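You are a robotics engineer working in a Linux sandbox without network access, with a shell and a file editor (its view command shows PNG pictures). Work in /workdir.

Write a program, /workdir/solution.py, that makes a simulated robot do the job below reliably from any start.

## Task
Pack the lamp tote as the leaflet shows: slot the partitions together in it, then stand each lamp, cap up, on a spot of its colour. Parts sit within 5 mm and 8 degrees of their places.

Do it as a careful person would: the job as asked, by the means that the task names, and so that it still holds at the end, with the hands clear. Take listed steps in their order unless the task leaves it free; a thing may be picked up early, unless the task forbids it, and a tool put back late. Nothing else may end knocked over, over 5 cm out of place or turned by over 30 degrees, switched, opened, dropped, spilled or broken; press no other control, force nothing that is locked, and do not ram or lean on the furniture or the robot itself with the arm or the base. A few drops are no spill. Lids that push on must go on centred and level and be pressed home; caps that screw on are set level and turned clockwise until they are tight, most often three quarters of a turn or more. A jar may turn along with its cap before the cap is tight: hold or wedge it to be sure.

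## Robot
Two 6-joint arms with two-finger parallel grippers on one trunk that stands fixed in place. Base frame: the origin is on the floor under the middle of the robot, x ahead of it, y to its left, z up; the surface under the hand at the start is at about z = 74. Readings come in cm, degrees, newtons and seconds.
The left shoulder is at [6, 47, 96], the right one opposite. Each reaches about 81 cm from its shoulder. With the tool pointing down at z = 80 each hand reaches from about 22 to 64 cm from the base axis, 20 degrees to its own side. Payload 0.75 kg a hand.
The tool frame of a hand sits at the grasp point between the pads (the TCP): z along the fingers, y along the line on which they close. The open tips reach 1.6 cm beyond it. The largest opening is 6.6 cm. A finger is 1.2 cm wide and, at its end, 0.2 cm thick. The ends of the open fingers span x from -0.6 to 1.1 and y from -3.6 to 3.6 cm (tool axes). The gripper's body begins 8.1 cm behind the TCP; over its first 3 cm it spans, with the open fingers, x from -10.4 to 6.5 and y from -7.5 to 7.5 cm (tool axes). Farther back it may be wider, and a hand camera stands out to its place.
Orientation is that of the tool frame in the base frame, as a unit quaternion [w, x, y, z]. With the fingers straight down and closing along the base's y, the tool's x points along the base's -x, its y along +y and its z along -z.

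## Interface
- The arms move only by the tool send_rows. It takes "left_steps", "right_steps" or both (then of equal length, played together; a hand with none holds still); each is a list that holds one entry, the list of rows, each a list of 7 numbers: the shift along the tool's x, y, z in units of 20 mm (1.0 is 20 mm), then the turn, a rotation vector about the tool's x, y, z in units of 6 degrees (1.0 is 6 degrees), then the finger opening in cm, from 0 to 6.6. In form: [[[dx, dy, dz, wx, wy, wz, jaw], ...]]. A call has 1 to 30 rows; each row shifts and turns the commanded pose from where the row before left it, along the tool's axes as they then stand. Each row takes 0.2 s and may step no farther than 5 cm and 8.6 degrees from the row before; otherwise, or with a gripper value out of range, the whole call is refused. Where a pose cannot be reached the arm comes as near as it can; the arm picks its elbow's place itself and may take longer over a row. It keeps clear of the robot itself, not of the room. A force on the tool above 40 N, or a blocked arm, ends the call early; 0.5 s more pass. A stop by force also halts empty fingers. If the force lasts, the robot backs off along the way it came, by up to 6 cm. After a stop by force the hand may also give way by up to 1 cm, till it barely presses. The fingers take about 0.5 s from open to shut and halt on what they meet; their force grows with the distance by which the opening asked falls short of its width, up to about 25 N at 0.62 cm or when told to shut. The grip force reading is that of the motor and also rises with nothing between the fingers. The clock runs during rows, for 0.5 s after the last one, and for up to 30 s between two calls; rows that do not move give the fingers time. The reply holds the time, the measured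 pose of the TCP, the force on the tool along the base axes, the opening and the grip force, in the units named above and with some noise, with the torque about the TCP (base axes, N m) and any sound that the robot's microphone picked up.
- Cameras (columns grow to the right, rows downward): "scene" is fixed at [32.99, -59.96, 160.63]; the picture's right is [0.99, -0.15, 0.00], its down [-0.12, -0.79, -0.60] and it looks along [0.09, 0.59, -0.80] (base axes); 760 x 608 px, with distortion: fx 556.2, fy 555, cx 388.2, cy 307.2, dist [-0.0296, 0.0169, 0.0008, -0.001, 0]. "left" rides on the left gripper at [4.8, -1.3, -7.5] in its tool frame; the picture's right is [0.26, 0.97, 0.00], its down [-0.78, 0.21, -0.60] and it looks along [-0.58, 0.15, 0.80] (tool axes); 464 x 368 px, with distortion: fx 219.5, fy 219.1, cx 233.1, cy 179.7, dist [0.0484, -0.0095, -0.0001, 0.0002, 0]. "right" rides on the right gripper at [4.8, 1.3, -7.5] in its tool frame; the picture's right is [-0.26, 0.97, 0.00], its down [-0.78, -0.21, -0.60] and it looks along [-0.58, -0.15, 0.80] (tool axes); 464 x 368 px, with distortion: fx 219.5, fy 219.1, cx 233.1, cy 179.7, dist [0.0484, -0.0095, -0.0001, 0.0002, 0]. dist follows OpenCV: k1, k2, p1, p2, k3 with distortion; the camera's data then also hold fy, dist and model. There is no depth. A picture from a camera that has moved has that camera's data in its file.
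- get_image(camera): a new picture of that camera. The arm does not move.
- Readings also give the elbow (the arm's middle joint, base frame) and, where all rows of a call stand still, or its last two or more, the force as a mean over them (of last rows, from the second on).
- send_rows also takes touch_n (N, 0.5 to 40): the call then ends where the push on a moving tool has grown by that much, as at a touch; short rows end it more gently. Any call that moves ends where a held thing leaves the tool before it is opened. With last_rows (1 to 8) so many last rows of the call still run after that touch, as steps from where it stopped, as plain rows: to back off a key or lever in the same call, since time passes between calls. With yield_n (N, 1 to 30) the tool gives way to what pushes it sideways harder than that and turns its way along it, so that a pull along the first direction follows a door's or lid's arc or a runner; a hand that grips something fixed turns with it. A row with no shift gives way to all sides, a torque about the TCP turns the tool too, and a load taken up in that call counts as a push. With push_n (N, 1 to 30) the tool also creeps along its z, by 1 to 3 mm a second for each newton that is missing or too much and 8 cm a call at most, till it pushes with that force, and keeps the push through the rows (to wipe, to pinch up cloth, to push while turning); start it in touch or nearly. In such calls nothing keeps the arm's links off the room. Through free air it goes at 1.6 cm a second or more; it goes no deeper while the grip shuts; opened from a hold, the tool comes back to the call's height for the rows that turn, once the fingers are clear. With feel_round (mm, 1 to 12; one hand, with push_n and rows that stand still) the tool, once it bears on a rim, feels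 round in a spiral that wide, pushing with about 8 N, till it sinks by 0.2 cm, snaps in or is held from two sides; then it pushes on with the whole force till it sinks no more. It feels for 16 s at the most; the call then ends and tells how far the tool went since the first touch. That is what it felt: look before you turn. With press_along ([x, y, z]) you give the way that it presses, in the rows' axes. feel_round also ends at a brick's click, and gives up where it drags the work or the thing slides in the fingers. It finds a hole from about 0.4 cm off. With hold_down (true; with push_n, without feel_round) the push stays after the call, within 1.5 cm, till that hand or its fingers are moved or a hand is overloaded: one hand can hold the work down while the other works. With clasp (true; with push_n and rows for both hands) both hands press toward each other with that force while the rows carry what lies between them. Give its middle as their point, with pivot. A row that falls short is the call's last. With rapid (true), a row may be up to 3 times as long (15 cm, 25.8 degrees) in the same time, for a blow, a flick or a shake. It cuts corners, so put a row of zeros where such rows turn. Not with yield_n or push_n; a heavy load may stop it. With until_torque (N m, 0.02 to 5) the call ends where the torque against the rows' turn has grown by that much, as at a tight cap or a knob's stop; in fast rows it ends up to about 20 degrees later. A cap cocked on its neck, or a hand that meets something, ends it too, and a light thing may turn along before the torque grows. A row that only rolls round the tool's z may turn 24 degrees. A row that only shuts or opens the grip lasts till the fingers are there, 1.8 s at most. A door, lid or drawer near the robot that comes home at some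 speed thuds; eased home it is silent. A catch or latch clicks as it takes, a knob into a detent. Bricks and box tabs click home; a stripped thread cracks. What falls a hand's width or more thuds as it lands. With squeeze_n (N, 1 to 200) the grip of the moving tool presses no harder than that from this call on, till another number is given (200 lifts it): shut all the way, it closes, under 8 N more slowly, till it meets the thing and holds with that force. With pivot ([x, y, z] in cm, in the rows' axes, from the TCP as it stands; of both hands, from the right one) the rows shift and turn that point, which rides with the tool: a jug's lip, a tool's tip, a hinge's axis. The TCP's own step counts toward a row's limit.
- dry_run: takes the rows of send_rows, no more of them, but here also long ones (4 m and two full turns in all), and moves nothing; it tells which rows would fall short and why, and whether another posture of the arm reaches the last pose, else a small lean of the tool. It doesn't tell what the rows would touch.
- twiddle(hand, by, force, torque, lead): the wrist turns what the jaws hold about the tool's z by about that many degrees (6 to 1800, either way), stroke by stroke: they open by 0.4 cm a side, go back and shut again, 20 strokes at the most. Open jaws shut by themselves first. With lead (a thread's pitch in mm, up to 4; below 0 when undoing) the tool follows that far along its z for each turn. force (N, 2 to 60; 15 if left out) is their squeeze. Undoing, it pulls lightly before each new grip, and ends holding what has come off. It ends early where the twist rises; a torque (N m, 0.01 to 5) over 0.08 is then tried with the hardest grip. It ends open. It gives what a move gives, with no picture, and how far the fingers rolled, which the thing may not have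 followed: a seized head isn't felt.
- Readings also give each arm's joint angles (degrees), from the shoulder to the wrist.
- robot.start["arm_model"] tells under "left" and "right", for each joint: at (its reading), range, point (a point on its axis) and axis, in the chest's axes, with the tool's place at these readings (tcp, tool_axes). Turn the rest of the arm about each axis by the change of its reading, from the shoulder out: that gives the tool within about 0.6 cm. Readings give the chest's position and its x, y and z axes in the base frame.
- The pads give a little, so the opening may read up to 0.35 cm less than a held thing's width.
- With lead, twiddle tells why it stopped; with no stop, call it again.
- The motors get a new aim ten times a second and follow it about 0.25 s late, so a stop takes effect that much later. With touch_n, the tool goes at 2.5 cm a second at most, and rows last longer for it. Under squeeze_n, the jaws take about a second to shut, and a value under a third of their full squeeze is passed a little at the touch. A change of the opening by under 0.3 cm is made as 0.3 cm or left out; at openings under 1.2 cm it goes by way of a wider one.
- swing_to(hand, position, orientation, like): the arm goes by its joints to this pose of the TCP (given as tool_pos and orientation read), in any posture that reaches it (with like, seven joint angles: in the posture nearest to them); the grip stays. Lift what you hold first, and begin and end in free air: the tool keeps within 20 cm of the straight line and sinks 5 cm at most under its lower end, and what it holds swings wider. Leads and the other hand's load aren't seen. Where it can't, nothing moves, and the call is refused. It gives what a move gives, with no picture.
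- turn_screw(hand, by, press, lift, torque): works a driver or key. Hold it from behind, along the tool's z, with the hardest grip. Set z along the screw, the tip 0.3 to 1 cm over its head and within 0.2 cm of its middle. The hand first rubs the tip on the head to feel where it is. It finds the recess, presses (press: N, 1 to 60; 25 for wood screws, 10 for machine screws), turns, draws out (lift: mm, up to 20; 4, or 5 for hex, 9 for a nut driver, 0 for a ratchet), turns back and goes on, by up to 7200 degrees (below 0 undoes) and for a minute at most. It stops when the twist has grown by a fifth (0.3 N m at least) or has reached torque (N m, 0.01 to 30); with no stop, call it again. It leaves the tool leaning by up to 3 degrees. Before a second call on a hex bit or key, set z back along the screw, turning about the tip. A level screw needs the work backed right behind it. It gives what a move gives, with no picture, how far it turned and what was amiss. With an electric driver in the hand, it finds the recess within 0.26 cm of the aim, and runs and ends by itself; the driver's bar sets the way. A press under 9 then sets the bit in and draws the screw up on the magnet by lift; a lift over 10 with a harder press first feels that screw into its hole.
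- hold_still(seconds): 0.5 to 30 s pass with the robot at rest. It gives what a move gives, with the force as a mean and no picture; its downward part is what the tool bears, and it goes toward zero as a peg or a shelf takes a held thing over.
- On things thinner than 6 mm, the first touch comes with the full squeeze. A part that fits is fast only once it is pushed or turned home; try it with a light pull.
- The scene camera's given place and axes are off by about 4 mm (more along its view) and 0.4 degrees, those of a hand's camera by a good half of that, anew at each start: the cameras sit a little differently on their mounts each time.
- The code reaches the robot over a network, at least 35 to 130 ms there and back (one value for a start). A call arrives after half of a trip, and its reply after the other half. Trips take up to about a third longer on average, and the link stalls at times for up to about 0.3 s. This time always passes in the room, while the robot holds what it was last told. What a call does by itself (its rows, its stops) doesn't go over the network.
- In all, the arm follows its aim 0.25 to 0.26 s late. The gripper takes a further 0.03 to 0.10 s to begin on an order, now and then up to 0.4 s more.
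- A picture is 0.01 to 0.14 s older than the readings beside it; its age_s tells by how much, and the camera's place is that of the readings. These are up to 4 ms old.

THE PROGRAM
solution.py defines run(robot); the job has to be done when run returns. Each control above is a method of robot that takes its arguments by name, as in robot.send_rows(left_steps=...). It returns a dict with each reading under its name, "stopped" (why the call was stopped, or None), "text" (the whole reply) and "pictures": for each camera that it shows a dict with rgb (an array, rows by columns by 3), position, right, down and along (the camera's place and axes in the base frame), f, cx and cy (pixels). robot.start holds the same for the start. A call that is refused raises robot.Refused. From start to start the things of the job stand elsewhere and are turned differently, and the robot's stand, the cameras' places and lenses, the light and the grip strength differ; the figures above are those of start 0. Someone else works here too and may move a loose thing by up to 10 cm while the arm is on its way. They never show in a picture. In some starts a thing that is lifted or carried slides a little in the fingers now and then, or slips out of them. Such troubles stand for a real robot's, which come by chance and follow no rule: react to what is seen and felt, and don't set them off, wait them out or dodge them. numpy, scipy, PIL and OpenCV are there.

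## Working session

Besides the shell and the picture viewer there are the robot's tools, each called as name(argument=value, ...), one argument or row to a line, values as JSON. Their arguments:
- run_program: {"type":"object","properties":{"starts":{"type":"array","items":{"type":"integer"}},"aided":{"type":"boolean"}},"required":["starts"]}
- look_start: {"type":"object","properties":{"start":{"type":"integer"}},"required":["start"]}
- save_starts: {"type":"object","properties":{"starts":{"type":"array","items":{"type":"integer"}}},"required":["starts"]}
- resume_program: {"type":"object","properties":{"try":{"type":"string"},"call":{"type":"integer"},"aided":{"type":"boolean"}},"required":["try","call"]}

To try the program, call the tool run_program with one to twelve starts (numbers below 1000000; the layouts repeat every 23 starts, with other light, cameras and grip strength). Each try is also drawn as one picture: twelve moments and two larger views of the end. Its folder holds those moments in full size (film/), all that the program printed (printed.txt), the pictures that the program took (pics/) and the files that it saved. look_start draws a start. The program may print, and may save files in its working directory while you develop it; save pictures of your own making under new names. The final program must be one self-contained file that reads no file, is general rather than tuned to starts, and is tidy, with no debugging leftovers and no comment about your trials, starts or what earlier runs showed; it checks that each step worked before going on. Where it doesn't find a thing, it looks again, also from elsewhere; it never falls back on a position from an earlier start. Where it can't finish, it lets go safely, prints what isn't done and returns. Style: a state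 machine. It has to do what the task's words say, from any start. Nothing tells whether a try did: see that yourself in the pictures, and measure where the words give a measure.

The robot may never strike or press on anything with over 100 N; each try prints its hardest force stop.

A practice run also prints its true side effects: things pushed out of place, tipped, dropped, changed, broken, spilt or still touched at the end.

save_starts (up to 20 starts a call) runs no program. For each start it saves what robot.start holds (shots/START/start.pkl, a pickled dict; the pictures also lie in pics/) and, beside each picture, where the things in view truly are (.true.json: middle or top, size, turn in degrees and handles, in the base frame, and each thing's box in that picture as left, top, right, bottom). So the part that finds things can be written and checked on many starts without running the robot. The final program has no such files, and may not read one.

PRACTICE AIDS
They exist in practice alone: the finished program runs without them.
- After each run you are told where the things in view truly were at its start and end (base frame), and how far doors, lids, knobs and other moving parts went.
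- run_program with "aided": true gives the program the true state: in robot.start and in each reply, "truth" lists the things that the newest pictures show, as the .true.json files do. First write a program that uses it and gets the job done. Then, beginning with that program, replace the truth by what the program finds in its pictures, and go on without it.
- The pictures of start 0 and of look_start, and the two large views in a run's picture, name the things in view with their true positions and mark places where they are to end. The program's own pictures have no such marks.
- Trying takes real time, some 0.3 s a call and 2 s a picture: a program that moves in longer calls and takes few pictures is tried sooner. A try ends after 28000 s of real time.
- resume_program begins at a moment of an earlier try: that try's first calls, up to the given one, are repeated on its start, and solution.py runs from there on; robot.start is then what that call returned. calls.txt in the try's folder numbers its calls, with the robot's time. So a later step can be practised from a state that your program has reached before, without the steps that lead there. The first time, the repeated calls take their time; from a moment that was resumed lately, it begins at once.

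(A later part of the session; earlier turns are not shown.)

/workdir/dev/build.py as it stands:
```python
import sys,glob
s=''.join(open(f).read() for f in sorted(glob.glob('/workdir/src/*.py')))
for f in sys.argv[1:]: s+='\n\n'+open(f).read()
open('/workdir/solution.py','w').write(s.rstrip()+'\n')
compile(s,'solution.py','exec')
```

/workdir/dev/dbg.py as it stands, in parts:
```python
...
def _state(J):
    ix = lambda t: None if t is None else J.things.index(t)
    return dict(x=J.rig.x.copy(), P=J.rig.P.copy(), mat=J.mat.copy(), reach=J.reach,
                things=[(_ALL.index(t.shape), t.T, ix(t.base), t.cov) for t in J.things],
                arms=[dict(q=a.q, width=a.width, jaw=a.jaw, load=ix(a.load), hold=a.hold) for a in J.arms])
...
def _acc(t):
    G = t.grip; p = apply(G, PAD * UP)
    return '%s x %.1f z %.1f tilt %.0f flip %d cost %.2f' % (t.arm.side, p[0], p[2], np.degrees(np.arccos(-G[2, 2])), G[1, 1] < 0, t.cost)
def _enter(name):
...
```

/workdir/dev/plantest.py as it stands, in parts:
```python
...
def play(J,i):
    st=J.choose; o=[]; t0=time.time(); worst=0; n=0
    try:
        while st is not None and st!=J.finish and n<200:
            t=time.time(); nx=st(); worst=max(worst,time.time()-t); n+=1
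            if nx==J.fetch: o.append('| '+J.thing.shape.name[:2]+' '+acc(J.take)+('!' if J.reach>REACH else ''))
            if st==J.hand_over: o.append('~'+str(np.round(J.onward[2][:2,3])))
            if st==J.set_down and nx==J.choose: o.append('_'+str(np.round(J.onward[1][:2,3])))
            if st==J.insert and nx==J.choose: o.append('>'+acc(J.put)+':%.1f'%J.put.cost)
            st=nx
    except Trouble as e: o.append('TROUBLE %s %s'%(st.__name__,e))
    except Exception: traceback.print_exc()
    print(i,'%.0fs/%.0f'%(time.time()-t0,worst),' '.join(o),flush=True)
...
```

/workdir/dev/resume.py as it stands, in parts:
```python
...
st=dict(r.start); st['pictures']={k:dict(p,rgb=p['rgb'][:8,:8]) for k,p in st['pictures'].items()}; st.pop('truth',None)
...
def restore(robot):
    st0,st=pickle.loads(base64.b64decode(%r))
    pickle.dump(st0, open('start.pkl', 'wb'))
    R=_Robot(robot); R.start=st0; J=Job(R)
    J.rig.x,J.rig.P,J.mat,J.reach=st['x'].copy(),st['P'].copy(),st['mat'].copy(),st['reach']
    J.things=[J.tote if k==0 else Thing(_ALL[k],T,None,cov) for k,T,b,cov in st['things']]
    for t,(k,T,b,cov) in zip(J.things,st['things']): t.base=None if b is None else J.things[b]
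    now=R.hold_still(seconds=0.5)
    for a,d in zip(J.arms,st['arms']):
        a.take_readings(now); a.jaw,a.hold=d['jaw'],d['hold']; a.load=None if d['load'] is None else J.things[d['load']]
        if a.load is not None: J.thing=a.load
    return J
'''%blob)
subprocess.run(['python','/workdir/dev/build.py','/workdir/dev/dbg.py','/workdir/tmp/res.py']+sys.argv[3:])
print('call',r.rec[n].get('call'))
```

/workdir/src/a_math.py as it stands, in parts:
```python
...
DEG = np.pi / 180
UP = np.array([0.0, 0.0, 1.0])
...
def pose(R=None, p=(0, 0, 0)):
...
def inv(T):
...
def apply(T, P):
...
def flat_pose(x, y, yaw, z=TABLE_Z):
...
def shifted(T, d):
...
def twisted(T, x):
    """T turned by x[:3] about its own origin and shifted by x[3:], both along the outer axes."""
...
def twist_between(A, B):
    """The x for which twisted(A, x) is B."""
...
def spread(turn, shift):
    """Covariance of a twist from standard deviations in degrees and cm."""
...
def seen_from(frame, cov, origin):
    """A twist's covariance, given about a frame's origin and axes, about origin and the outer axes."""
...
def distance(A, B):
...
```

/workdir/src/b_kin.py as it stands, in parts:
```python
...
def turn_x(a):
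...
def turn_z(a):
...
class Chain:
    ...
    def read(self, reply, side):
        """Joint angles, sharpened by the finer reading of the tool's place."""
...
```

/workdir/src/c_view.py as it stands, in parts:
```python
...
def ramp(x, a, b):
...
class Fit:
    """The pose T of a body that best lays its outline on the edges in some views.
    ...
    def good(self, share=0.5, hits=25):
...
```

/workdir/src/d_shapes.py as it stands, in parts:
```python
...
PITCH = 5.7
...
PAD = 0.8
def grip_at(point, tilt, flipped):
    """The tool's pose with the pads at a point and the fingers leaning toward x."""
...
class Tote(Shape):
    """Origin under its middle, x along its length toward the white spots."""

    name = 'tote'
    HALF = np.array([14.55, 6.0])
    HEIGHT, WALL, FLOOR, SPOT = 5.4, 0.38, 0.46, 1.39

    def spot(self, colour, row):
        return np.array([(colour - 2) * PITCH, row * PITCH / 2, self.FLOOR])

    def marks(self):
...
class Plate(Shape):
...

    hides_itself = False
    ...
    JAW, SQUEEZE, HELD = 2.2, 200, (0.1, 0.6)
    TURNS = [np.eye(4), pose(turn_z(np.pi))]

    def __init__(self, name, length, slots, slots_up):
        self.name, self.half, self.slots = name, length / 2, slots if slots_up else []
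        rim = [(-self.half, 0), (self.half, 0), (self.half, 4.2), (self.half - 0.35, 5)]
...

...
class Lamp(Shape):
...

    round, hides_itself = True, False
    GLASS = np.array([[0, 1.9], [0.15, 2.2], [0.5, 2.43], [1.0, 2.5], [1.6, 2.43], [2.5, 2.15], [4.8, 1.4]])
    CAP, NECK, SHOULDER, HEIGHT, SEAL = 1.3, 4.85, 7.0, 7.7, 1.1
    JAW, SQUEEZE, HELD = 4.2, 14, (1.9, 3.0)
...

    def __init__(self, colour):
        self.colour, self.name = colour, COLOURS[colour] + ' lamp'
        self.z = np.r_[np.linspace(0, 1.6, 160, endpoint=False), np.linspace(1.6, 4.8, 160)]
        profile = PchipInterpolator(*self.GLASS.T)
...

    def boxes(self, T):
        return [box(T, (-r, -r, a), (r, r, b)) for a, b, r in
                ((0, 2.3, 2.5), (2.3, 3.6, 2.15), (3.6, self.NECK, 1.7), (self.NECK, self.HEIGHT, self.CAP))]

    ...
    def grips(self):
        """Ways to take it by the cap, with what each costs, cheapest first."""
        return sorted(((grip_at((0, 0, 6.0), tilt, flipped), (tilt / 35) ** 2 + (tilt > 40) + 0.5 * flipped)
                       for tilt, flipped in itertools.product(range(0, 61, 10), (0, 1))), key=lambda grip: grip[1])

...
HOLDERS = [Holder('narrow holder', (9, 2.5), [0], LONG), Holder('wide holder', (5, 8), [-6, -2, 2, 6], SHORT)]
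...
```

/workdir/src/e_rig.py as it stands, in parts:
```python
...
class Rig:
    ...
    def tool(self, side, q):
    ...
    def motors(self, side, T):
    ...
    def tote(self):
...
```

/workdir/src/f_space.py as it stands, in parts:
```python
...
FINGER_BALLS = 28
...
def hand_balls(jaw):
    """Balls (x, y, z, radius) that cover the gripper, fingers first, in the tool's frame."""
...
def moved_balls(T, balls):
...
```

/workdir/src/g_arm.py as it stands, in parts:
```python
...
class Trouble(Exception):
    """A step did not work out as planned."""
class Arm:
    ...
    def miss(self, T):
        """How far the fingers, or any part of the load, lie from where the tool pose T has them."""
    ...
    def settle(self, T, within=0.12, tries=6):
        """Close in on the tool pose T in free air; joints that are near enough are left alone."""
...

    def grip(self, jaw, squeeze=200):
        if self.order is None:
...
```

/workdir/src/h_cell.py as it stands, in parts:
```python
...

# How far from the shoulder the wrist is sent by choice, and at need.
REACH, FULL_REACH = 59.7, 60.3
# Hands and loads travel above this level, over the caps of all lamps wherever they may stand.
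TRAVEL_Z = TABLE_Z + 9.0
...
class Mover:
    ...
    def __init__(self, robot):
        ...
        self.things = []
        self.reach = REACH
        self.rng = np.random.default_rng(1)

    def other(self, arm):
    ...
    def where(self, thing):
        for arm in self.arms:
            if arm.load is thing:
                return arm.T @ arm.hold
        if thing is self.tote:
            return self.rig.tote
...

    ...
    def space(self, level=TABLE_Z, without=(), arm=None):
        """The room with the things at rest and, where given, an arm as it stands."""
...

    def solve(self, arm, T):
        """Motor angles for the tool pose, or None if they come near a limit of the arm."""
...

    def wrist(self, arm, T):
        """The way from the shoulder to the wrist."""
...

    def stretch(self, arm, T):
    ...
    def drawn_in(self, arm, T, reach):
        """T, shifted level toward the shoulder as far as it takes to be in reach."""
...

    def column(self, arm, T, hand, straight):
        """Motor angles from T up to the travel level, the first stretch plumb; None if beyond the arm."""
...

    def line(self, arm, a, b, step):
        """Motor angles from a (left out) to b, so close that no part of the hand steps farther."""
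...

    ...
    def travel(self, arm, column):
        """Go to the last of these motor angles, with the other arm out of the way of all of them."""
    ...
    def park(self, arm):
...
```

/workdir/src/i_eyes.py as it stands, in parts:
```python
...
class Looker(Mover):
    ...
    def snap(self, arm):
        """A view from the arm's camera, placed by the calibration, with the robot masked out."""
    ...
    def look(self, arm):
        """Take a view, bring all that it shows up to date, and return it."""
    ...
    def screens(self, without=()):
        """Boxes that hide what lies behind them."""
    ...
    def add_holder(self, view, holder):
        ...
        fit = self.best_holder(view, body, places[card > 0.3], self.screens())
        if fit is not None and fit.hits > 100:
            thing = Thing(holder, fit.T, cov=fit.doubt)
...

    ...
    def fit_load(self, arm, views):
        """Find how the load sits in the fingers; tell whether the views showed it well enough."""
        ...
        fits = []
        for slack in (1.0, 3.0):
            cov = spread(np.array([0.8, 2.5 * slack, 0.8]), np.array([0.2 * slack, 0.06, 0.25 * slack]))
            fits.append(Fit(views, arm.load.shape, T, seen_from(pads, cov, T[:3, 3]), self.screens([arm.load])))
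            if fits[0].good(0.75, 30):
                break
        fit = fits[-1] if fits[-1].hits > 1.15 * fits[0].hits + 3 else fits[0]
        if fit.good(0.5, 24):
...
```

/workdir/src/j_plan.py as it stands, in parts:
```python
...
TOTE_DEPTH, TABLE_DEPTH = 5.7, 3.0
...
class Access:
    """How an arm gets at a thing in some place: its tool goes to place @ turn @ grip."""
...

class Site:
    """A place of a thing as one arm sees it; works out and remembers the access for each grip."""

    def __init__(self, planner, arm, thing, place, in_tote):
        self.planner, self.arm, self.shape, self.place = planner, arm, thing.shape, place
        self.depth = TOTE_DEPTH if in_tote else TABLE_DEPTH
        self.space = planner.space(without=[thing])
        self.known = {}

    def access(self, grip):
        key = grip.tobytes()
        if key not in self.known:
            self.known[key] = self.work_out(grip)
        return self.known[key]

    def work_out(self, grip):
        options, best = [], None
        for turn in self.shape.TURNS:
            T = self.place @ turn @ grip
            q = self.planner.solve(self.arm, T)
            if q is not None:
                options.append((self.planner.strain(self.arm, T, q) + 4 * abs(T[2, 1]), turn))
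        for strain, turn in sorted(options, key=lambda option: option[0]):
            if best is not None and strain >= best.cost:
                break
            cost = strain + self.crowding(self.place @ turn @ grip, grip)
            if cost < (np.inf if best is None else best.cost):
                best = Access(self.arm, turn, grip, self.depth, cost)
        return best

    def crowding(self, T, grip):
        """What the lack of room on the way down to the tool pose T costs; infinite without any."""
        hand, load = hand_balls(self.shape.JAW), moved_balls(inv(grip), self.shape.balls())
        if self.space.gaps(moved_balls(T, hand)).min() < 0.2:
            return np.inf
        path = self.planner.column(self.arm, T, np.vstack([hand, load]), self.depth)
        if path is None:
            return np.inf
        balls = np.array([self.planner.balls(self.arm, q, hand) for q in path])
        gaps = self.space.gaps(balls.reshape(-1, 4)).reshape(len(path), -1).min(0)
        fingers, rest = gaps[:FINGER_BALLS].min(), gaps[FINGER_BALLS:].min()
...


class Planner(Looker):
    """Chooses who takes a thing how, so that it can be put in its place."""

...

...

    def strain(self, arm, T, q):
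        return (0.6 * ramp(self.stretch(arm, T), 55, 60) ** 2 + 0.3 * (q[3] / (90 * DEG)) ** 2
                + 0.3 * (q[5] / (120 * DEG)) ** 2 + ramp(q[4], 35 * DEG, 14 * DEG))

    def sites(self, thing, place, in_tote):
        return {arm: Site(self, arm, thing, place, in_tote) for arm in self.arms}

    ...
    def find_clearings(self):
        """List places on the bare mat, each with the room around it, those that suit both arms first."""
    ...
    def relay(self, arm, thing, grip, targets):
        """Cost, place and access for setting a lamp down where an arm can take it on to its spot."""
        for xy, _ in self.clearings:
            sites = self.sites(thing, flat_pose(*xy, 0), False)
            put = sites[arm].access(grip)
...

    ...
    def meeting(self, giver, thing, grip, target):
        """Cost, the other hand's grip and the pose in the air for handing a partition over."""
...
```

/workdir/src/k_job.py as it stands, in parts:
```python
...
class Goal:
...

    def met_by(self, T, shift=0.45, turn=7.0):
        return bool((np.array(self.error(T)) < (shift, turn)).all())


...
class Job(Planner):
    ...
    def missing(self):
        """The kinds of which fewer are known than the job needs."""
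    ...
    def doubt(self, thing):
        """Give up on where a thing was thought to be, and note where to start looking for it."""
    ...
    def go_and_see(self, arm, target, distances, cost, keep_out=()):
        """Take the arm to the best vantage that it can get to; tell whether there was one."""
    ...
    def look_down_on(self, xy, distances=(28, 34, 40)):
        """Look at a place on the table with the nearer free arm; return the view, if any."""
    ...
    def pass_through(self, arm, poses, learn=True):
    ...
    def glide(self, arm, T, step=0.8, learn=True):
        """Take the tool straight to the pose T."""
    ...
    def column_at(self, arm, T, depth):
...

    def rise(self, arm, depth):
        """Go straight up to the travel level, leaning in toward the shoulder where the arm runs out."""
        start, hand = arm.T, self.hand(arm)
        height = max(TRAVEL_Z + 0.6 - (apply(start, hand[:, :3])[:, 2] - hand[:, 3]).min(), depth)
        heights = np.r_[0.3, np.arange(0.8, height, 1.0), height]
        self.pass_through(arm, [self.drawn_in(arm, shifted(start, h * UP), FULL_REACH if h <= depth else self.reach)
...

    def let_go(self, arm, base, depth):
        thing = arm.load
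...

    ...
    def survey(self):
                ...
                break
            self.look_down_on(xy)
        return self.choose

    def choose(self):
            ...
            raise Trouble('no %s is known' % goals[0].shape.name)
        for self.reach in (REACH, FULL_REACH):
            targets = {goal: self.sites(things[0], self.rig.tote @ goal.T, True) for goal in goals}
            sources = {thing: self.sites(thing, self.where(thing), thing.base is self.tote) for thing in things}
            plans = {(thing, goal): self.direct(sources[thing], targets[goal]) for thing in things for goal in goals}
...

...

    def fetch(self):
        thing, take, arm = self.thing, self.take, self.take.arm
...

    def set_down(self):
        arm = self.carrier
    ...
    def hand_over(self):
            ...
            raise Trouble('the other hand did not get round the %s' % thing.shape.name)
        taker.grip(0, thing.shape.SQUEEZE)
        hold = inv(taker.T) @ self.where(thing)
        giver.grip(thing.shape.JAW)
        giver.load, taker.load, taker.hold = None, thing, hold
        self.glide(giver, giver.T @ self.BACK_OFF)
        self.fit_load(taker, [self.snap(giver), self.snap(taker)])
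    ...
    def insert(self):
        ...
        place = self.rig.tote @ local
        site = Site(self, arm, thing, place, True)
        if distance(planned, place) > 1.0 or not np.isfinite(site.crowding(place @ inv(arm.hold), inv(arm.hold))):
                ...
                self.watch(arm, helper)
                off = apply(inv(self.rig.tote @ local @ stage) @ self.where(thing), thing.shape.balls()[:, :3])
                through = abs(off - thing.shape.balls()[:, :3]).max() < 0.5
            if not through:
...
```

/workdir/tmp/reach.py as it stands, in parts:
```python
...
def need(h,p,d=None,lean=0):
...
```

```bash
cd /workdir; cat > dev/ed.py <<'E'
def sub(f,a,b,n=1):
    f='/workdir/'+f; s=open(f).read(); assert s.count(a)>=1,(f,a); assert n==0 or s.count(a)==1,('many',f,a); open(f,'w').write(s.replace(a,b))
def between(f,a,b,new):
    f='/workdir/'+f; s=open(f).read(); i=s.index(a); j=s.index(b,i) if b else len(s); open(f,'w').write(s[:i]+new+s[j:])
E
python - <<'E'
import sys; sys.path.insert(0,'dev')
from ed import *
D='src/d_shapes.py'
sub(D,"""    GLASS = np.array([[0, 1.9], [0.15, 2.2], [0.5, 2.43], [1.0, 2.5], [1.6, 2.43], [2.5, 2.15], [4.8, 1.4]])
    CAP, NECK, SHOULDER, HEIGHT, SEAL = 1.3, 4.85, 7.0, 7.7, 1.1""",
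"""    GLASS = np.array([[0, 2.0], [0.15, 2.21], [0.5, 2.44], [1.0, 2.49], [1.6, 2.44], [2.5, 2.19], [3.7, 1.8],
                      [5.0, 1.34]])
    CAP, NECK, SHOULDER, HEIGHT, SEAL = 1.32, 5.04, 7.25, 7.7, 1.11""")
sub(D,"np.linspace(1.6, 4.8, 160)]","np.linspace(1.6, 5.0, 160)]")
sub(D,"((0, 2.3, 2.5), (2.3, 3.6, 2.15), (3.6, self.NECK, 1.7),","((0, 2.3, 2.5), (2.3, 3.6, 2.2), (3.6, self.NECK, 1.8),")
sub(D,"grip_at((0, 0, 6.0), tilt","grip_at((0, 0, 6.25), tilt")
sub(D,"HEIGHT, WALL, FLOOR, SPOT = 5.4, 0.38, 0.46, 1.39","HEIGHT, WALL, FLOOR, SPOT = 5.4, 0.38, 0.4, 1.39")
sub(D,"row * PITCH / 2, self.FLOOR])","row * PITCH / 2, self.FLOOR + 0.06])")
sub(D,"""    TURNS = [np.eye(4), pose(turn_z(np.pi))]
""","""    TURNS = [np.eye(4), pose(turn_z(np.pi))]
    # In its holder it has play, and the fingers may lean it to gain reach.
    LEANS = [pose(None, 3.5 * UP) @ pose(turn_x(a * DEG)) @ pose(None, -3.5 * UP) for a in (0, 5, -5, 10, -10, 15, -15)]
""")
H='src/h_cell.py'
sub(H,"""# How far from the shoulder the wrist is sent by choice, and at need.
REACH, FULL_REACH = 59.7, 60.3""","""# How far from the shoulder the wrist is sent by choice, and at need.
REACH, FULL_REACH = 59.6, 60.35""")
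sub(H,"        self.reach = REACH\n","")
between(H,"    def solve(self","    def wrist(",'''    def solve(self, arm, T, slack=1.0):
        """Motor angles for the tool pose, or None near a limit of the arm; slack (0 to 1) says how near."""
        q, margin = self.rig.motors(arm.side, T), (1 + 3 * slack) * DEG
        if q is None or q[4] < 10 * DEG + margin or self.stretch(arm, T) > FULL_REACH + slack * (REACH - FULL_REACH):
            return None
        return q if ((q > arm.chain.low + margin) & (q < arm.chain.high - margin)).all() else None

''')
between(H,"    def column(self","    def line(",'''    def ascent(self, arm, T, hand, straight):
        """Tool poses from T up to the travel level: plumb at first, then leaning in where the arm runs out."""
        rise = max(TRAVEL_Z + 0.6 - (apply(T, hand[:, :3])[:, 2] - hand[:, 3]).min(), straight)
        reach = max(REACH - 0.05, self.stretch(arm, shifted(T, straight * UP)))
        return [shifted(T, h * UP) if h <= straight else self.drawn_in(arm, shifted(T, h * UP), reach)
                for h in np.linspace(0, rise, int(np.ceil(rise)) + 1)]

    def column(self, arm, T, hand, straight, slack=0.0):
        """The motor angles of such an ascent, or None if it is beyond the arm."""
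        path = [self.solve(arm, above, slack) for above in self.ascent(arm, T, hand, straight)]
        if any(q is None for q in path) or abs(np.diff(path, axis=0)).max(initial=0) > 10 * DEG:
            return None
        return path

''')
P='src/j_plan.py'
between(P,"class Site:","class Planner(",'''class Site:
    """A place of a thing as one arm sees it; works out and remembers the access for each grip.

    slack (0 to 1) sets the margins: wide in a plan, narrower as it is carried out.
    """

    def __init__(self, planner, arm, thing, place, base, slack):
        self.planner, self.arm, self.shape, self.place, self.slack = planner, arm, thing.shape, place, slack
        self.depth = TOTE_DEPTH if base is planner.tote else TABLE_DEPTH
        self.turns = thing.shape.TURNS
        if base is not None and base.shape in HOLDERS:
            self.turns = [turn @ lean for turn in self.turns for lean in thing.shape.LEANS]
        self.space = planner.space(without=[thing])
        self.known = {}

    def access(self, grip):
        key = grip.tobytes()
        if key not in self.known:
            self.known[key] = self.work_out(grip)
        return self.known[key]

    def work_out(self, grip):
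        options, best = [], None
        for turn in self.turns:
            T = self.place @ turn @ grip
            q = self.planner.solve(self.arm, T, self.slack)
            if q is not None:
                options.append((self.planner.strain(self.arm, T, q) + (T[2, 1] / 0.13) ** 2, turn))
        for strain, turn in sorted(options, key=lambda option: option[0]):
            if best is not None and strain >= best.cost:
                break
            cost = strain + self.crowding(self.place @ turn @ grip, grip)
            if cost < (np.inf if best is None else best.cost):
                best = Access(self.arm, turn, grip, self.depth, cost)
        return best

    def crowding(self, T, grip):
        """What the lack of room on the way down to the tool pose T costs; infinite without any."""
        hand, load = hand_balls(self.shape.JAW), moved_balls(inv(grip), self.shape.balls())
        least = 0.1 + 0.12 * self.slack
        if self.space.gaps(moved_balls(T, hand)).min() < least:
            return np.inf
        path = self.planner.column(self.arm, T, np.vstack([hand, load]), self.depth, self.slack)
        if path is None:
            return np.inf
        balls = np.array([self.planner.balls(self.arm, q, hand) for q in path])
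        gaps = self.space.gaps(balls.reshape(-1, 4)).reshape(len(path), -1).min(0)
        fingers, rest = gaps[:FINGER_BALLS].min(), gaps[FINGER_BALLS:].min()
        for q in path:
            above = self.planner.rig.tool(self.arm.side, q)
            if np.linalg.norm(above[:2, 3] - T[:2, 3]) > 0.1 and self.space.gaps(moved_balls(above, load)).min() < 0:
                return np.inf
        if fingers < least or rest < 3 * least:
            return np.inf
        return 1.5 * ramp(fingers, 0.7, 0.2) + 1.5 * ramp(rest, 2.0, 0.6)


''')
sub(P,"""                + 0.3 * (q[5] / (120 * DEG)) ** 2 + ramp(q[4], 35 * DEG, 14 * DEG))""",
"""                + 0.3 * (q[5] / (120 * DEG)) ** 2 + ramp(q[4], 35 * DEG, 14 * DEG) + 0.4 * ramp(q[1], 63 * DEG, 69 * DEG))""")
sub(P,"""    def sites(self, thing, place, in_tote):
        return {arm: Site(self, arm, thing, place, in_tote) for arm in self.arms}""",
"""    def sites(self, thing, place, base, slack):
        return {arm: Site(self, arm, thing, place, base, slack) for arm in self.arms}""")
sub(P,"self.sites(thing, flat_pose(*xy, 0), False)","self.sites(thing, flat_pose(*xy, 0), None, 1.0)")
K='src/k_job.py'
sub(K,"""        for self.reach in (REACH, FULL_REACH):
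            targets = {goal: self.sites(things[0], self.rig.tote @ goal.T, True) for goal in goals}
            sources = {thing: self.sites(thing, self.where(thing), thing.base is self.tote) for thing in things}""",
"""        for slack in (1.0, 0.3):
            targets = {goal: self.sites(things[0], self.rig.tote @ goal.T, self.tote, slack) for goal in goals}
            sources = {thing: self.sites(thing, self.where(thing), thing.base, slack) for thing in things}""")
between(K,"    def rise(self","    def let_go(",'''    def rise(self, arm, depth):
        start = arm.T
        self.pass_through(arm, [shifted(start, 0.3 * UP)] + self.ascent(arm, start, self.hand(arm), depth)[1:])

''')
between(K,"    def fetch(self","    def set_down(",'''    def sight(self, arm, thing, take):
        """Look at a thing that is about to be taken; the tool's pose for it, or None if the plan no longer fits."""
        before = self.where(thing)
        view = self.look(arm)
        if thing.base is not self.tote and (thing.base or thing) not in view.confirms:
            self.doubt(thing)
        site = Site(self, arm, thing, self.where(thing), thing.base, 0)
        T = site.place @ take.turn @ take.grip
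        return T if distance(before, site.place) < 1.0 and np.isfinite(site.crowding(T, take.grip)) else None

    def fetch(self):
        thing, take, arm = self.thing, self.take, self.take.arm
        arm.jaw = thing.shape.JAW
        self.travel(arm, self.column_at(arm, self.where(thing) @ take.turn @ take.grip, take.depth))
        T = self.sight(arm, thing, take)
        if T is not None:
            self.pass_through(arm, self.ascent(arm, T, self.hand(arm), take.depth)[:3:-1] + [shifted(T, 3 * UP)])
            T = self.sight(arm, thing, take)
        if T is None:
            self.rise(arm, 0.3)
            return self.choose
        arm.settle(shifted(T, 3 * UP), 0.2)
        self.glide(arm, T)
        arm.settle(T, 0.3, 4)
        if arm.miss(T) > 0.5:
            raise Trouble('the fingers did not get round the %s' % thing.shape.name)
        arm.take(thing, T, take.grip)
        self.rise(arm, take.depth)
        self.fit_load(arm, [self.snap(arm)])
        return self.carry

    def carry(self):
        arm = self.carrier
        targets = self.sites(self.thing, self.rig.tote @ self.goal.T, self.tote, 0.15)
        self.put = targets[arm].access(inv(arm.hold))
        if self.put is not None:
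            return self.insert
        self.find_clearings()
        for slack in (1.0, 0.3):
            targets = self.sites(self.thing, self.rig.tote @ self.goal.T, self.tote, slack)
            if self.thing.shape.round:
                self.onward = self.relay(arm, self.thing, inv(arm.hold), targets)
            else:
                self.onward = self.meeting(arm, self.thing, inv(arm.hold), targets[self.other(arm)])
            if self.onward is not None:
                return self.set_down if self.thing.shape.round else self.hand_over
        raise Trouble('no way on is found for the %s' % self.thing.shape.name)

''')
sub(K,"""        taker.grip(0, thing.shape.SQUEEZE)
        hold = inv(taker.T) @ self.where(thing)
        giver.grip(thing.shape.JAW)
        giver.load, taker.load, taker.hold = None, thing, hold
""","""        taker.take(thing, T, grip)
        giver.grip(thing.shape.JAW)
        giver.load = None
""")
sub(K,"site = Site(self, arm, thing, place, True)","site = Site(self, arm, thing, place, self.tote, 0)")
sub(K,"""                off = apply(inv(self.rig.tote @ local @ stage) @ self.where(thing), thing.shape.balls()[:, :3])
                through = abs(off - thing.shape.balls()[:, :3]).max() < 0.5""",
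"""                P = thing.shape.balls()[:, :3]
                off = apply(inv(self.rig.tote @ local @ stage) @ self.where(thing), P) - P
                through = abs(off[P[:, 2] < 5]).max() < 0.55""")
sub(K,"shift=0.45, turn=7.0","shift=0.5, turn=8.0")
sub(K,"""        for arm in self.arms:
            self.park(arm)
        left""","""        for arm in self.arms:
            self.park(arm)
        self.go_and_see(self.arms[0], self.rig.tote[:3, 3], (36, 42), lambda sight, far: 3 * sight[2])
        left""")
sub(K,"""            self.look_down_on(xy)
        return self.choose
""","""            self.look_down_on(xy)
        return self.search if self.missing() else self.choose
""")
G='src/g_arm.py'
sub(G,"""    def grip(self, jaw,""",'''    def take(self, thing, T, grip):
        """Close on a thing on which the tool pose T has this grip; the pads draw it into their plane."""
        self.grip(0, thing.shape.SQUEEZE)
        if not thing.shape.HELD[0] < self.width < thing.shape.HELD[1]:
            raise Trouble('the fingers missed the %s' % thing.shape.name)
        pads = pose(None, PAD * UP)
        off = twist_between(pads, inv(self.T) @ T @ pads) * [0, 1, 0, 1, 0, 1]
        self.load, self.hold = thing, twisted(pads, off) @ inv(grip @ pads)

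    def grip(self, jaw,''')
I='src/i_eyes.py'
sub(I,"fit.hits > 100:","fit.hits > 80:")
sub(I,"""        for slack in (1.0, 3.0):
            cov = spread(np.array([0.8, 2.5 * slack, 0.8]), np.array([0.2 * slack, 0.06, 0.25 * slack]))
            fits.append(Fit(views, arm.load.shape, T, seen_from(pads, cov, T[:3, 3]), self.screens([arm.load])))
            if fits[0].good(0.75, 30):
                break
        fit = fits[-1] if fits[-1].hits > 1.15 * fits[0].hits + 3 else fits[0]""",
"""        for slack in (1.0, 3.0):
            cov = spread(np.array([0.8, 2.5 * slack, 0.8]), np.array([0.2 * slack, 0.06, 0.25 * slack]))
            fits.append(Fit(views, arm.load.shape, T, seen_from(pads, cov, T[:3, 3]), self.screens([arm.load])))
        fit = fits[1] if fits[1].hits > 1.06 * fits[0].hits + 2 else fits[0]""")
sub('dev/dbg.py',", reach=J.reach","")
sub('dev/lib.py',"J.rig.x,J.rig.P,J.mat,J.reach=st['x'].copy(),st['P'].copy(),st['mat'].copy(),st['reach']","J.rig.x,J.rig.P,J.mat=st['x'].copy(),st['P'].copy(),st['mat'].copy()")
sub('dev/resume.py',"J.rig.x,J.rig.P,J.mat,J.reach=st['x'].copy(),st['P'].copy(),st['mat'].copy(),st['reach']","J.rig.x,J.rig.P,J.mat=st['x'].copy(),st['P'].copy(),st['mat'].copy()")
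sub('dev/plantest.py',"+('!' if J.reach>REACH else '')","+('/%.0f'%np.degrees(np.arccos(J.take.turn[2,2])) if J.take.turn[2,2]<.999 else '')")
sub('dev/dbg.py',"cost %.2f' % (t.arm.side, p[0], p[2], np.degrees(np.arccos(-G[2, 2])), G[1, 1] < 0, t.cost)","lean %.0f cost %.2f' % (t.arm.side, p[0], p[2], np.degrees(np.arccos(-G[2, 2])), G[1, 1] < 0, np.degrees(np.arccos(min(1, t.turn[2, 2]))), t.cost)")
E
export OMP_NUM_THREADS=1; python dev/plantest.py 1 9 0 > tmp/pt1.txt 2>&1 & python dev/plantest.py 20 6 11 > tmp/pt2.txt 2>&1; wait; cat tmp/pt1.txt tmp/pt2.txt
```

```text
1 16s/5 | lo R(-10.2,4.0)40/5 >R(-10.2,4.0)40:0.2 | sh R(-3.6,3.5)10f ~[28. -9.] >L(1.8,4.0)40f:0.5 | sh R(-3.6,3.5)10f ~[28. -9.] >L(1.8,4.0)40f:0.4 | sh R(-2.4,3.5)30 >R(-2.4,3.5)30:1.1 | sh R(-3.0,3.5)10 >R(-3.0,3.5)10:0.3 | re L30 >L30:0.3 | re L10 >L10:0.0 | ye L10 >L10:0.0 | ye L0 >L0:0.0 | gr L30 >L30:0.3 | gr L10 >L10:0.0 | bl L20 >L20:0.3 | bl L10 >L10:0.3 | wh R40 >R40:0.7 | wh L30 >L30:0.2
9 8s/1 | lo L(-11.4,3.5)20/10 >L(-11.4,3.5)20:0.2 | sh R(-3.0,3.5)0 >R(-3.0,3.5)0:0.1 | sh R(-3.0,3.5)0 >R(-3.0,3.5)0:0.0 | sh R(-2.4,4.0)30 >R(-2.4,4.0)30:1.2 | sh R(-3.0,3.5)10 >R(-3.0,3.5)10:0.2 | re R0 >R0:0.0 | re L0 _[29. -1.] | re R0 >R0:0.0 | ye L50 >L50:1.0 | ye L40 >L40:0.3 | gr R20 >R20:0.0 | gr R10 >R10:0.0 | bl R20 >R20:0.3 | bl L10 >L10:0.3 | wh L20 >L20:0.0 | wh L10 >L10:0.0
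0 12s/3 | lo L(-11.4,3.5)20 >L(-11.4,3.5)20:0.2 | sh R(-2.4,3.5)20 >R(-2.4,3.5)20:0.3 | sh R(-4.8,3.5)20f ~[30. -8.] >L(1.8,3.5)30f:1.6 | sh R(-2.4,3.5)10 >R(-2.4,3.5)10:0.1 | sh R(-3.0,3.5)0 >R(-3.0,3.5)0:0.0 | re R30 >R30:0.3 | re L20 >L20:0.0 | ye L10 >L10:0.0 | ye L0 >L0:0.0 | gr L10 >L10:0.3 | gr R10 >R10:0.0 | bl L20 >L20:0.0 | bl R10 >R10:0.0 | wh L30 >L30:0.4 | wh R10 >R10:0.0
20 9s/2 | lo R(-11.4,4.0)30/10 >R(-11.4,4.0)30:0.7 | sh R(-2.4,3.5)10 >R(-2.4,3.5)10:0.1 | sh R(-3.0,3.5)0 >R(-3.0,3.5)0:0.0 | sh R(2.4,3.5)0 >R(2.4,3.5)0:0.0 | sh R(2.4,3.5)0 >R(2.4,3.5)0:0.0 | re R20 >R20:0.1 | re R10 >R10:0.0 | ye L30 >L30:0.3 | ye R10 >R10:0.0 | gr L40 >L40:2.1 | gr R0 >R0:0.0 | bl R0 >R0:0.0 | bl L20 _[30. -1.] | bl R0 >R0:0.0 | wh L20 _[30. -1.] | wh R0 >R0:0.0 | wh L0 _[30. -1.] | wh R0 >R0:0.0
6 15s/4 | lo L(-5.4,3.5)20/5 >L(-5.4,3.5)20:0.1 | sh R(-4.2,3.5)30 ~[30.  6.] >L(2.4,3.5)20:0.9 | sh R(-3.6,3.5)10f ~[30.  3.] >L(1.8,4.0)40f:0.4 | sh R(-1.8,4.0)40/10 >R(-1.8,4.0)40:0.6 | sh R(-3.0,3.5)10 >R(-3.0,3.5)10:0.4 | re L50f >L50f:0.4 | re L0 >L0:0.0 | ye L30 >L30:0.3 | ye L0 >L0:0.0 | gr L30 >L30:0.4 | gr R30 >R30:0.1 | bl L20 >L20:0.2 | bl L10 >L10:0.1 | wh L30 >L30:0.6 | wh L20 >L20:0.3
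11 6s/1 | lo R(-5.4,3.5)20 >R(-5.4,3.5)20:0.2 | sh R(-2.4,3.5)10 >R(-2.4,3.5)10:0.0 | sh R(-3.0,3.5)0 >R(-3.0,3.5)0:0.0 | sh R(2.4,3.5)0 >R(2.4,3.5)0:0.0 | sh R(2.4,3.5)0 >R(2.4,3.5)0:0.0 | re R20 >R20:0.0 | re R10 >R10:0.0 | ye R50 >R50:1.0 | ye L40 >L40:1.7 | gr R20 >R20:0.0 | gr L30 _[30. -1.] | gr R0 >R0:0.0 | bl R0 >R0:0.0 | bl R0 >R0:0.0 | wh R30 >R30:0.4 | wh L20 _[30. -1.] | wh R0 >R0:0.0
```

```bash
cd /workdir; python dev/build.py dev/dbg.py; python -m pyflakes solution.py 2>/dev/null | head
```

```text
(no output)
```

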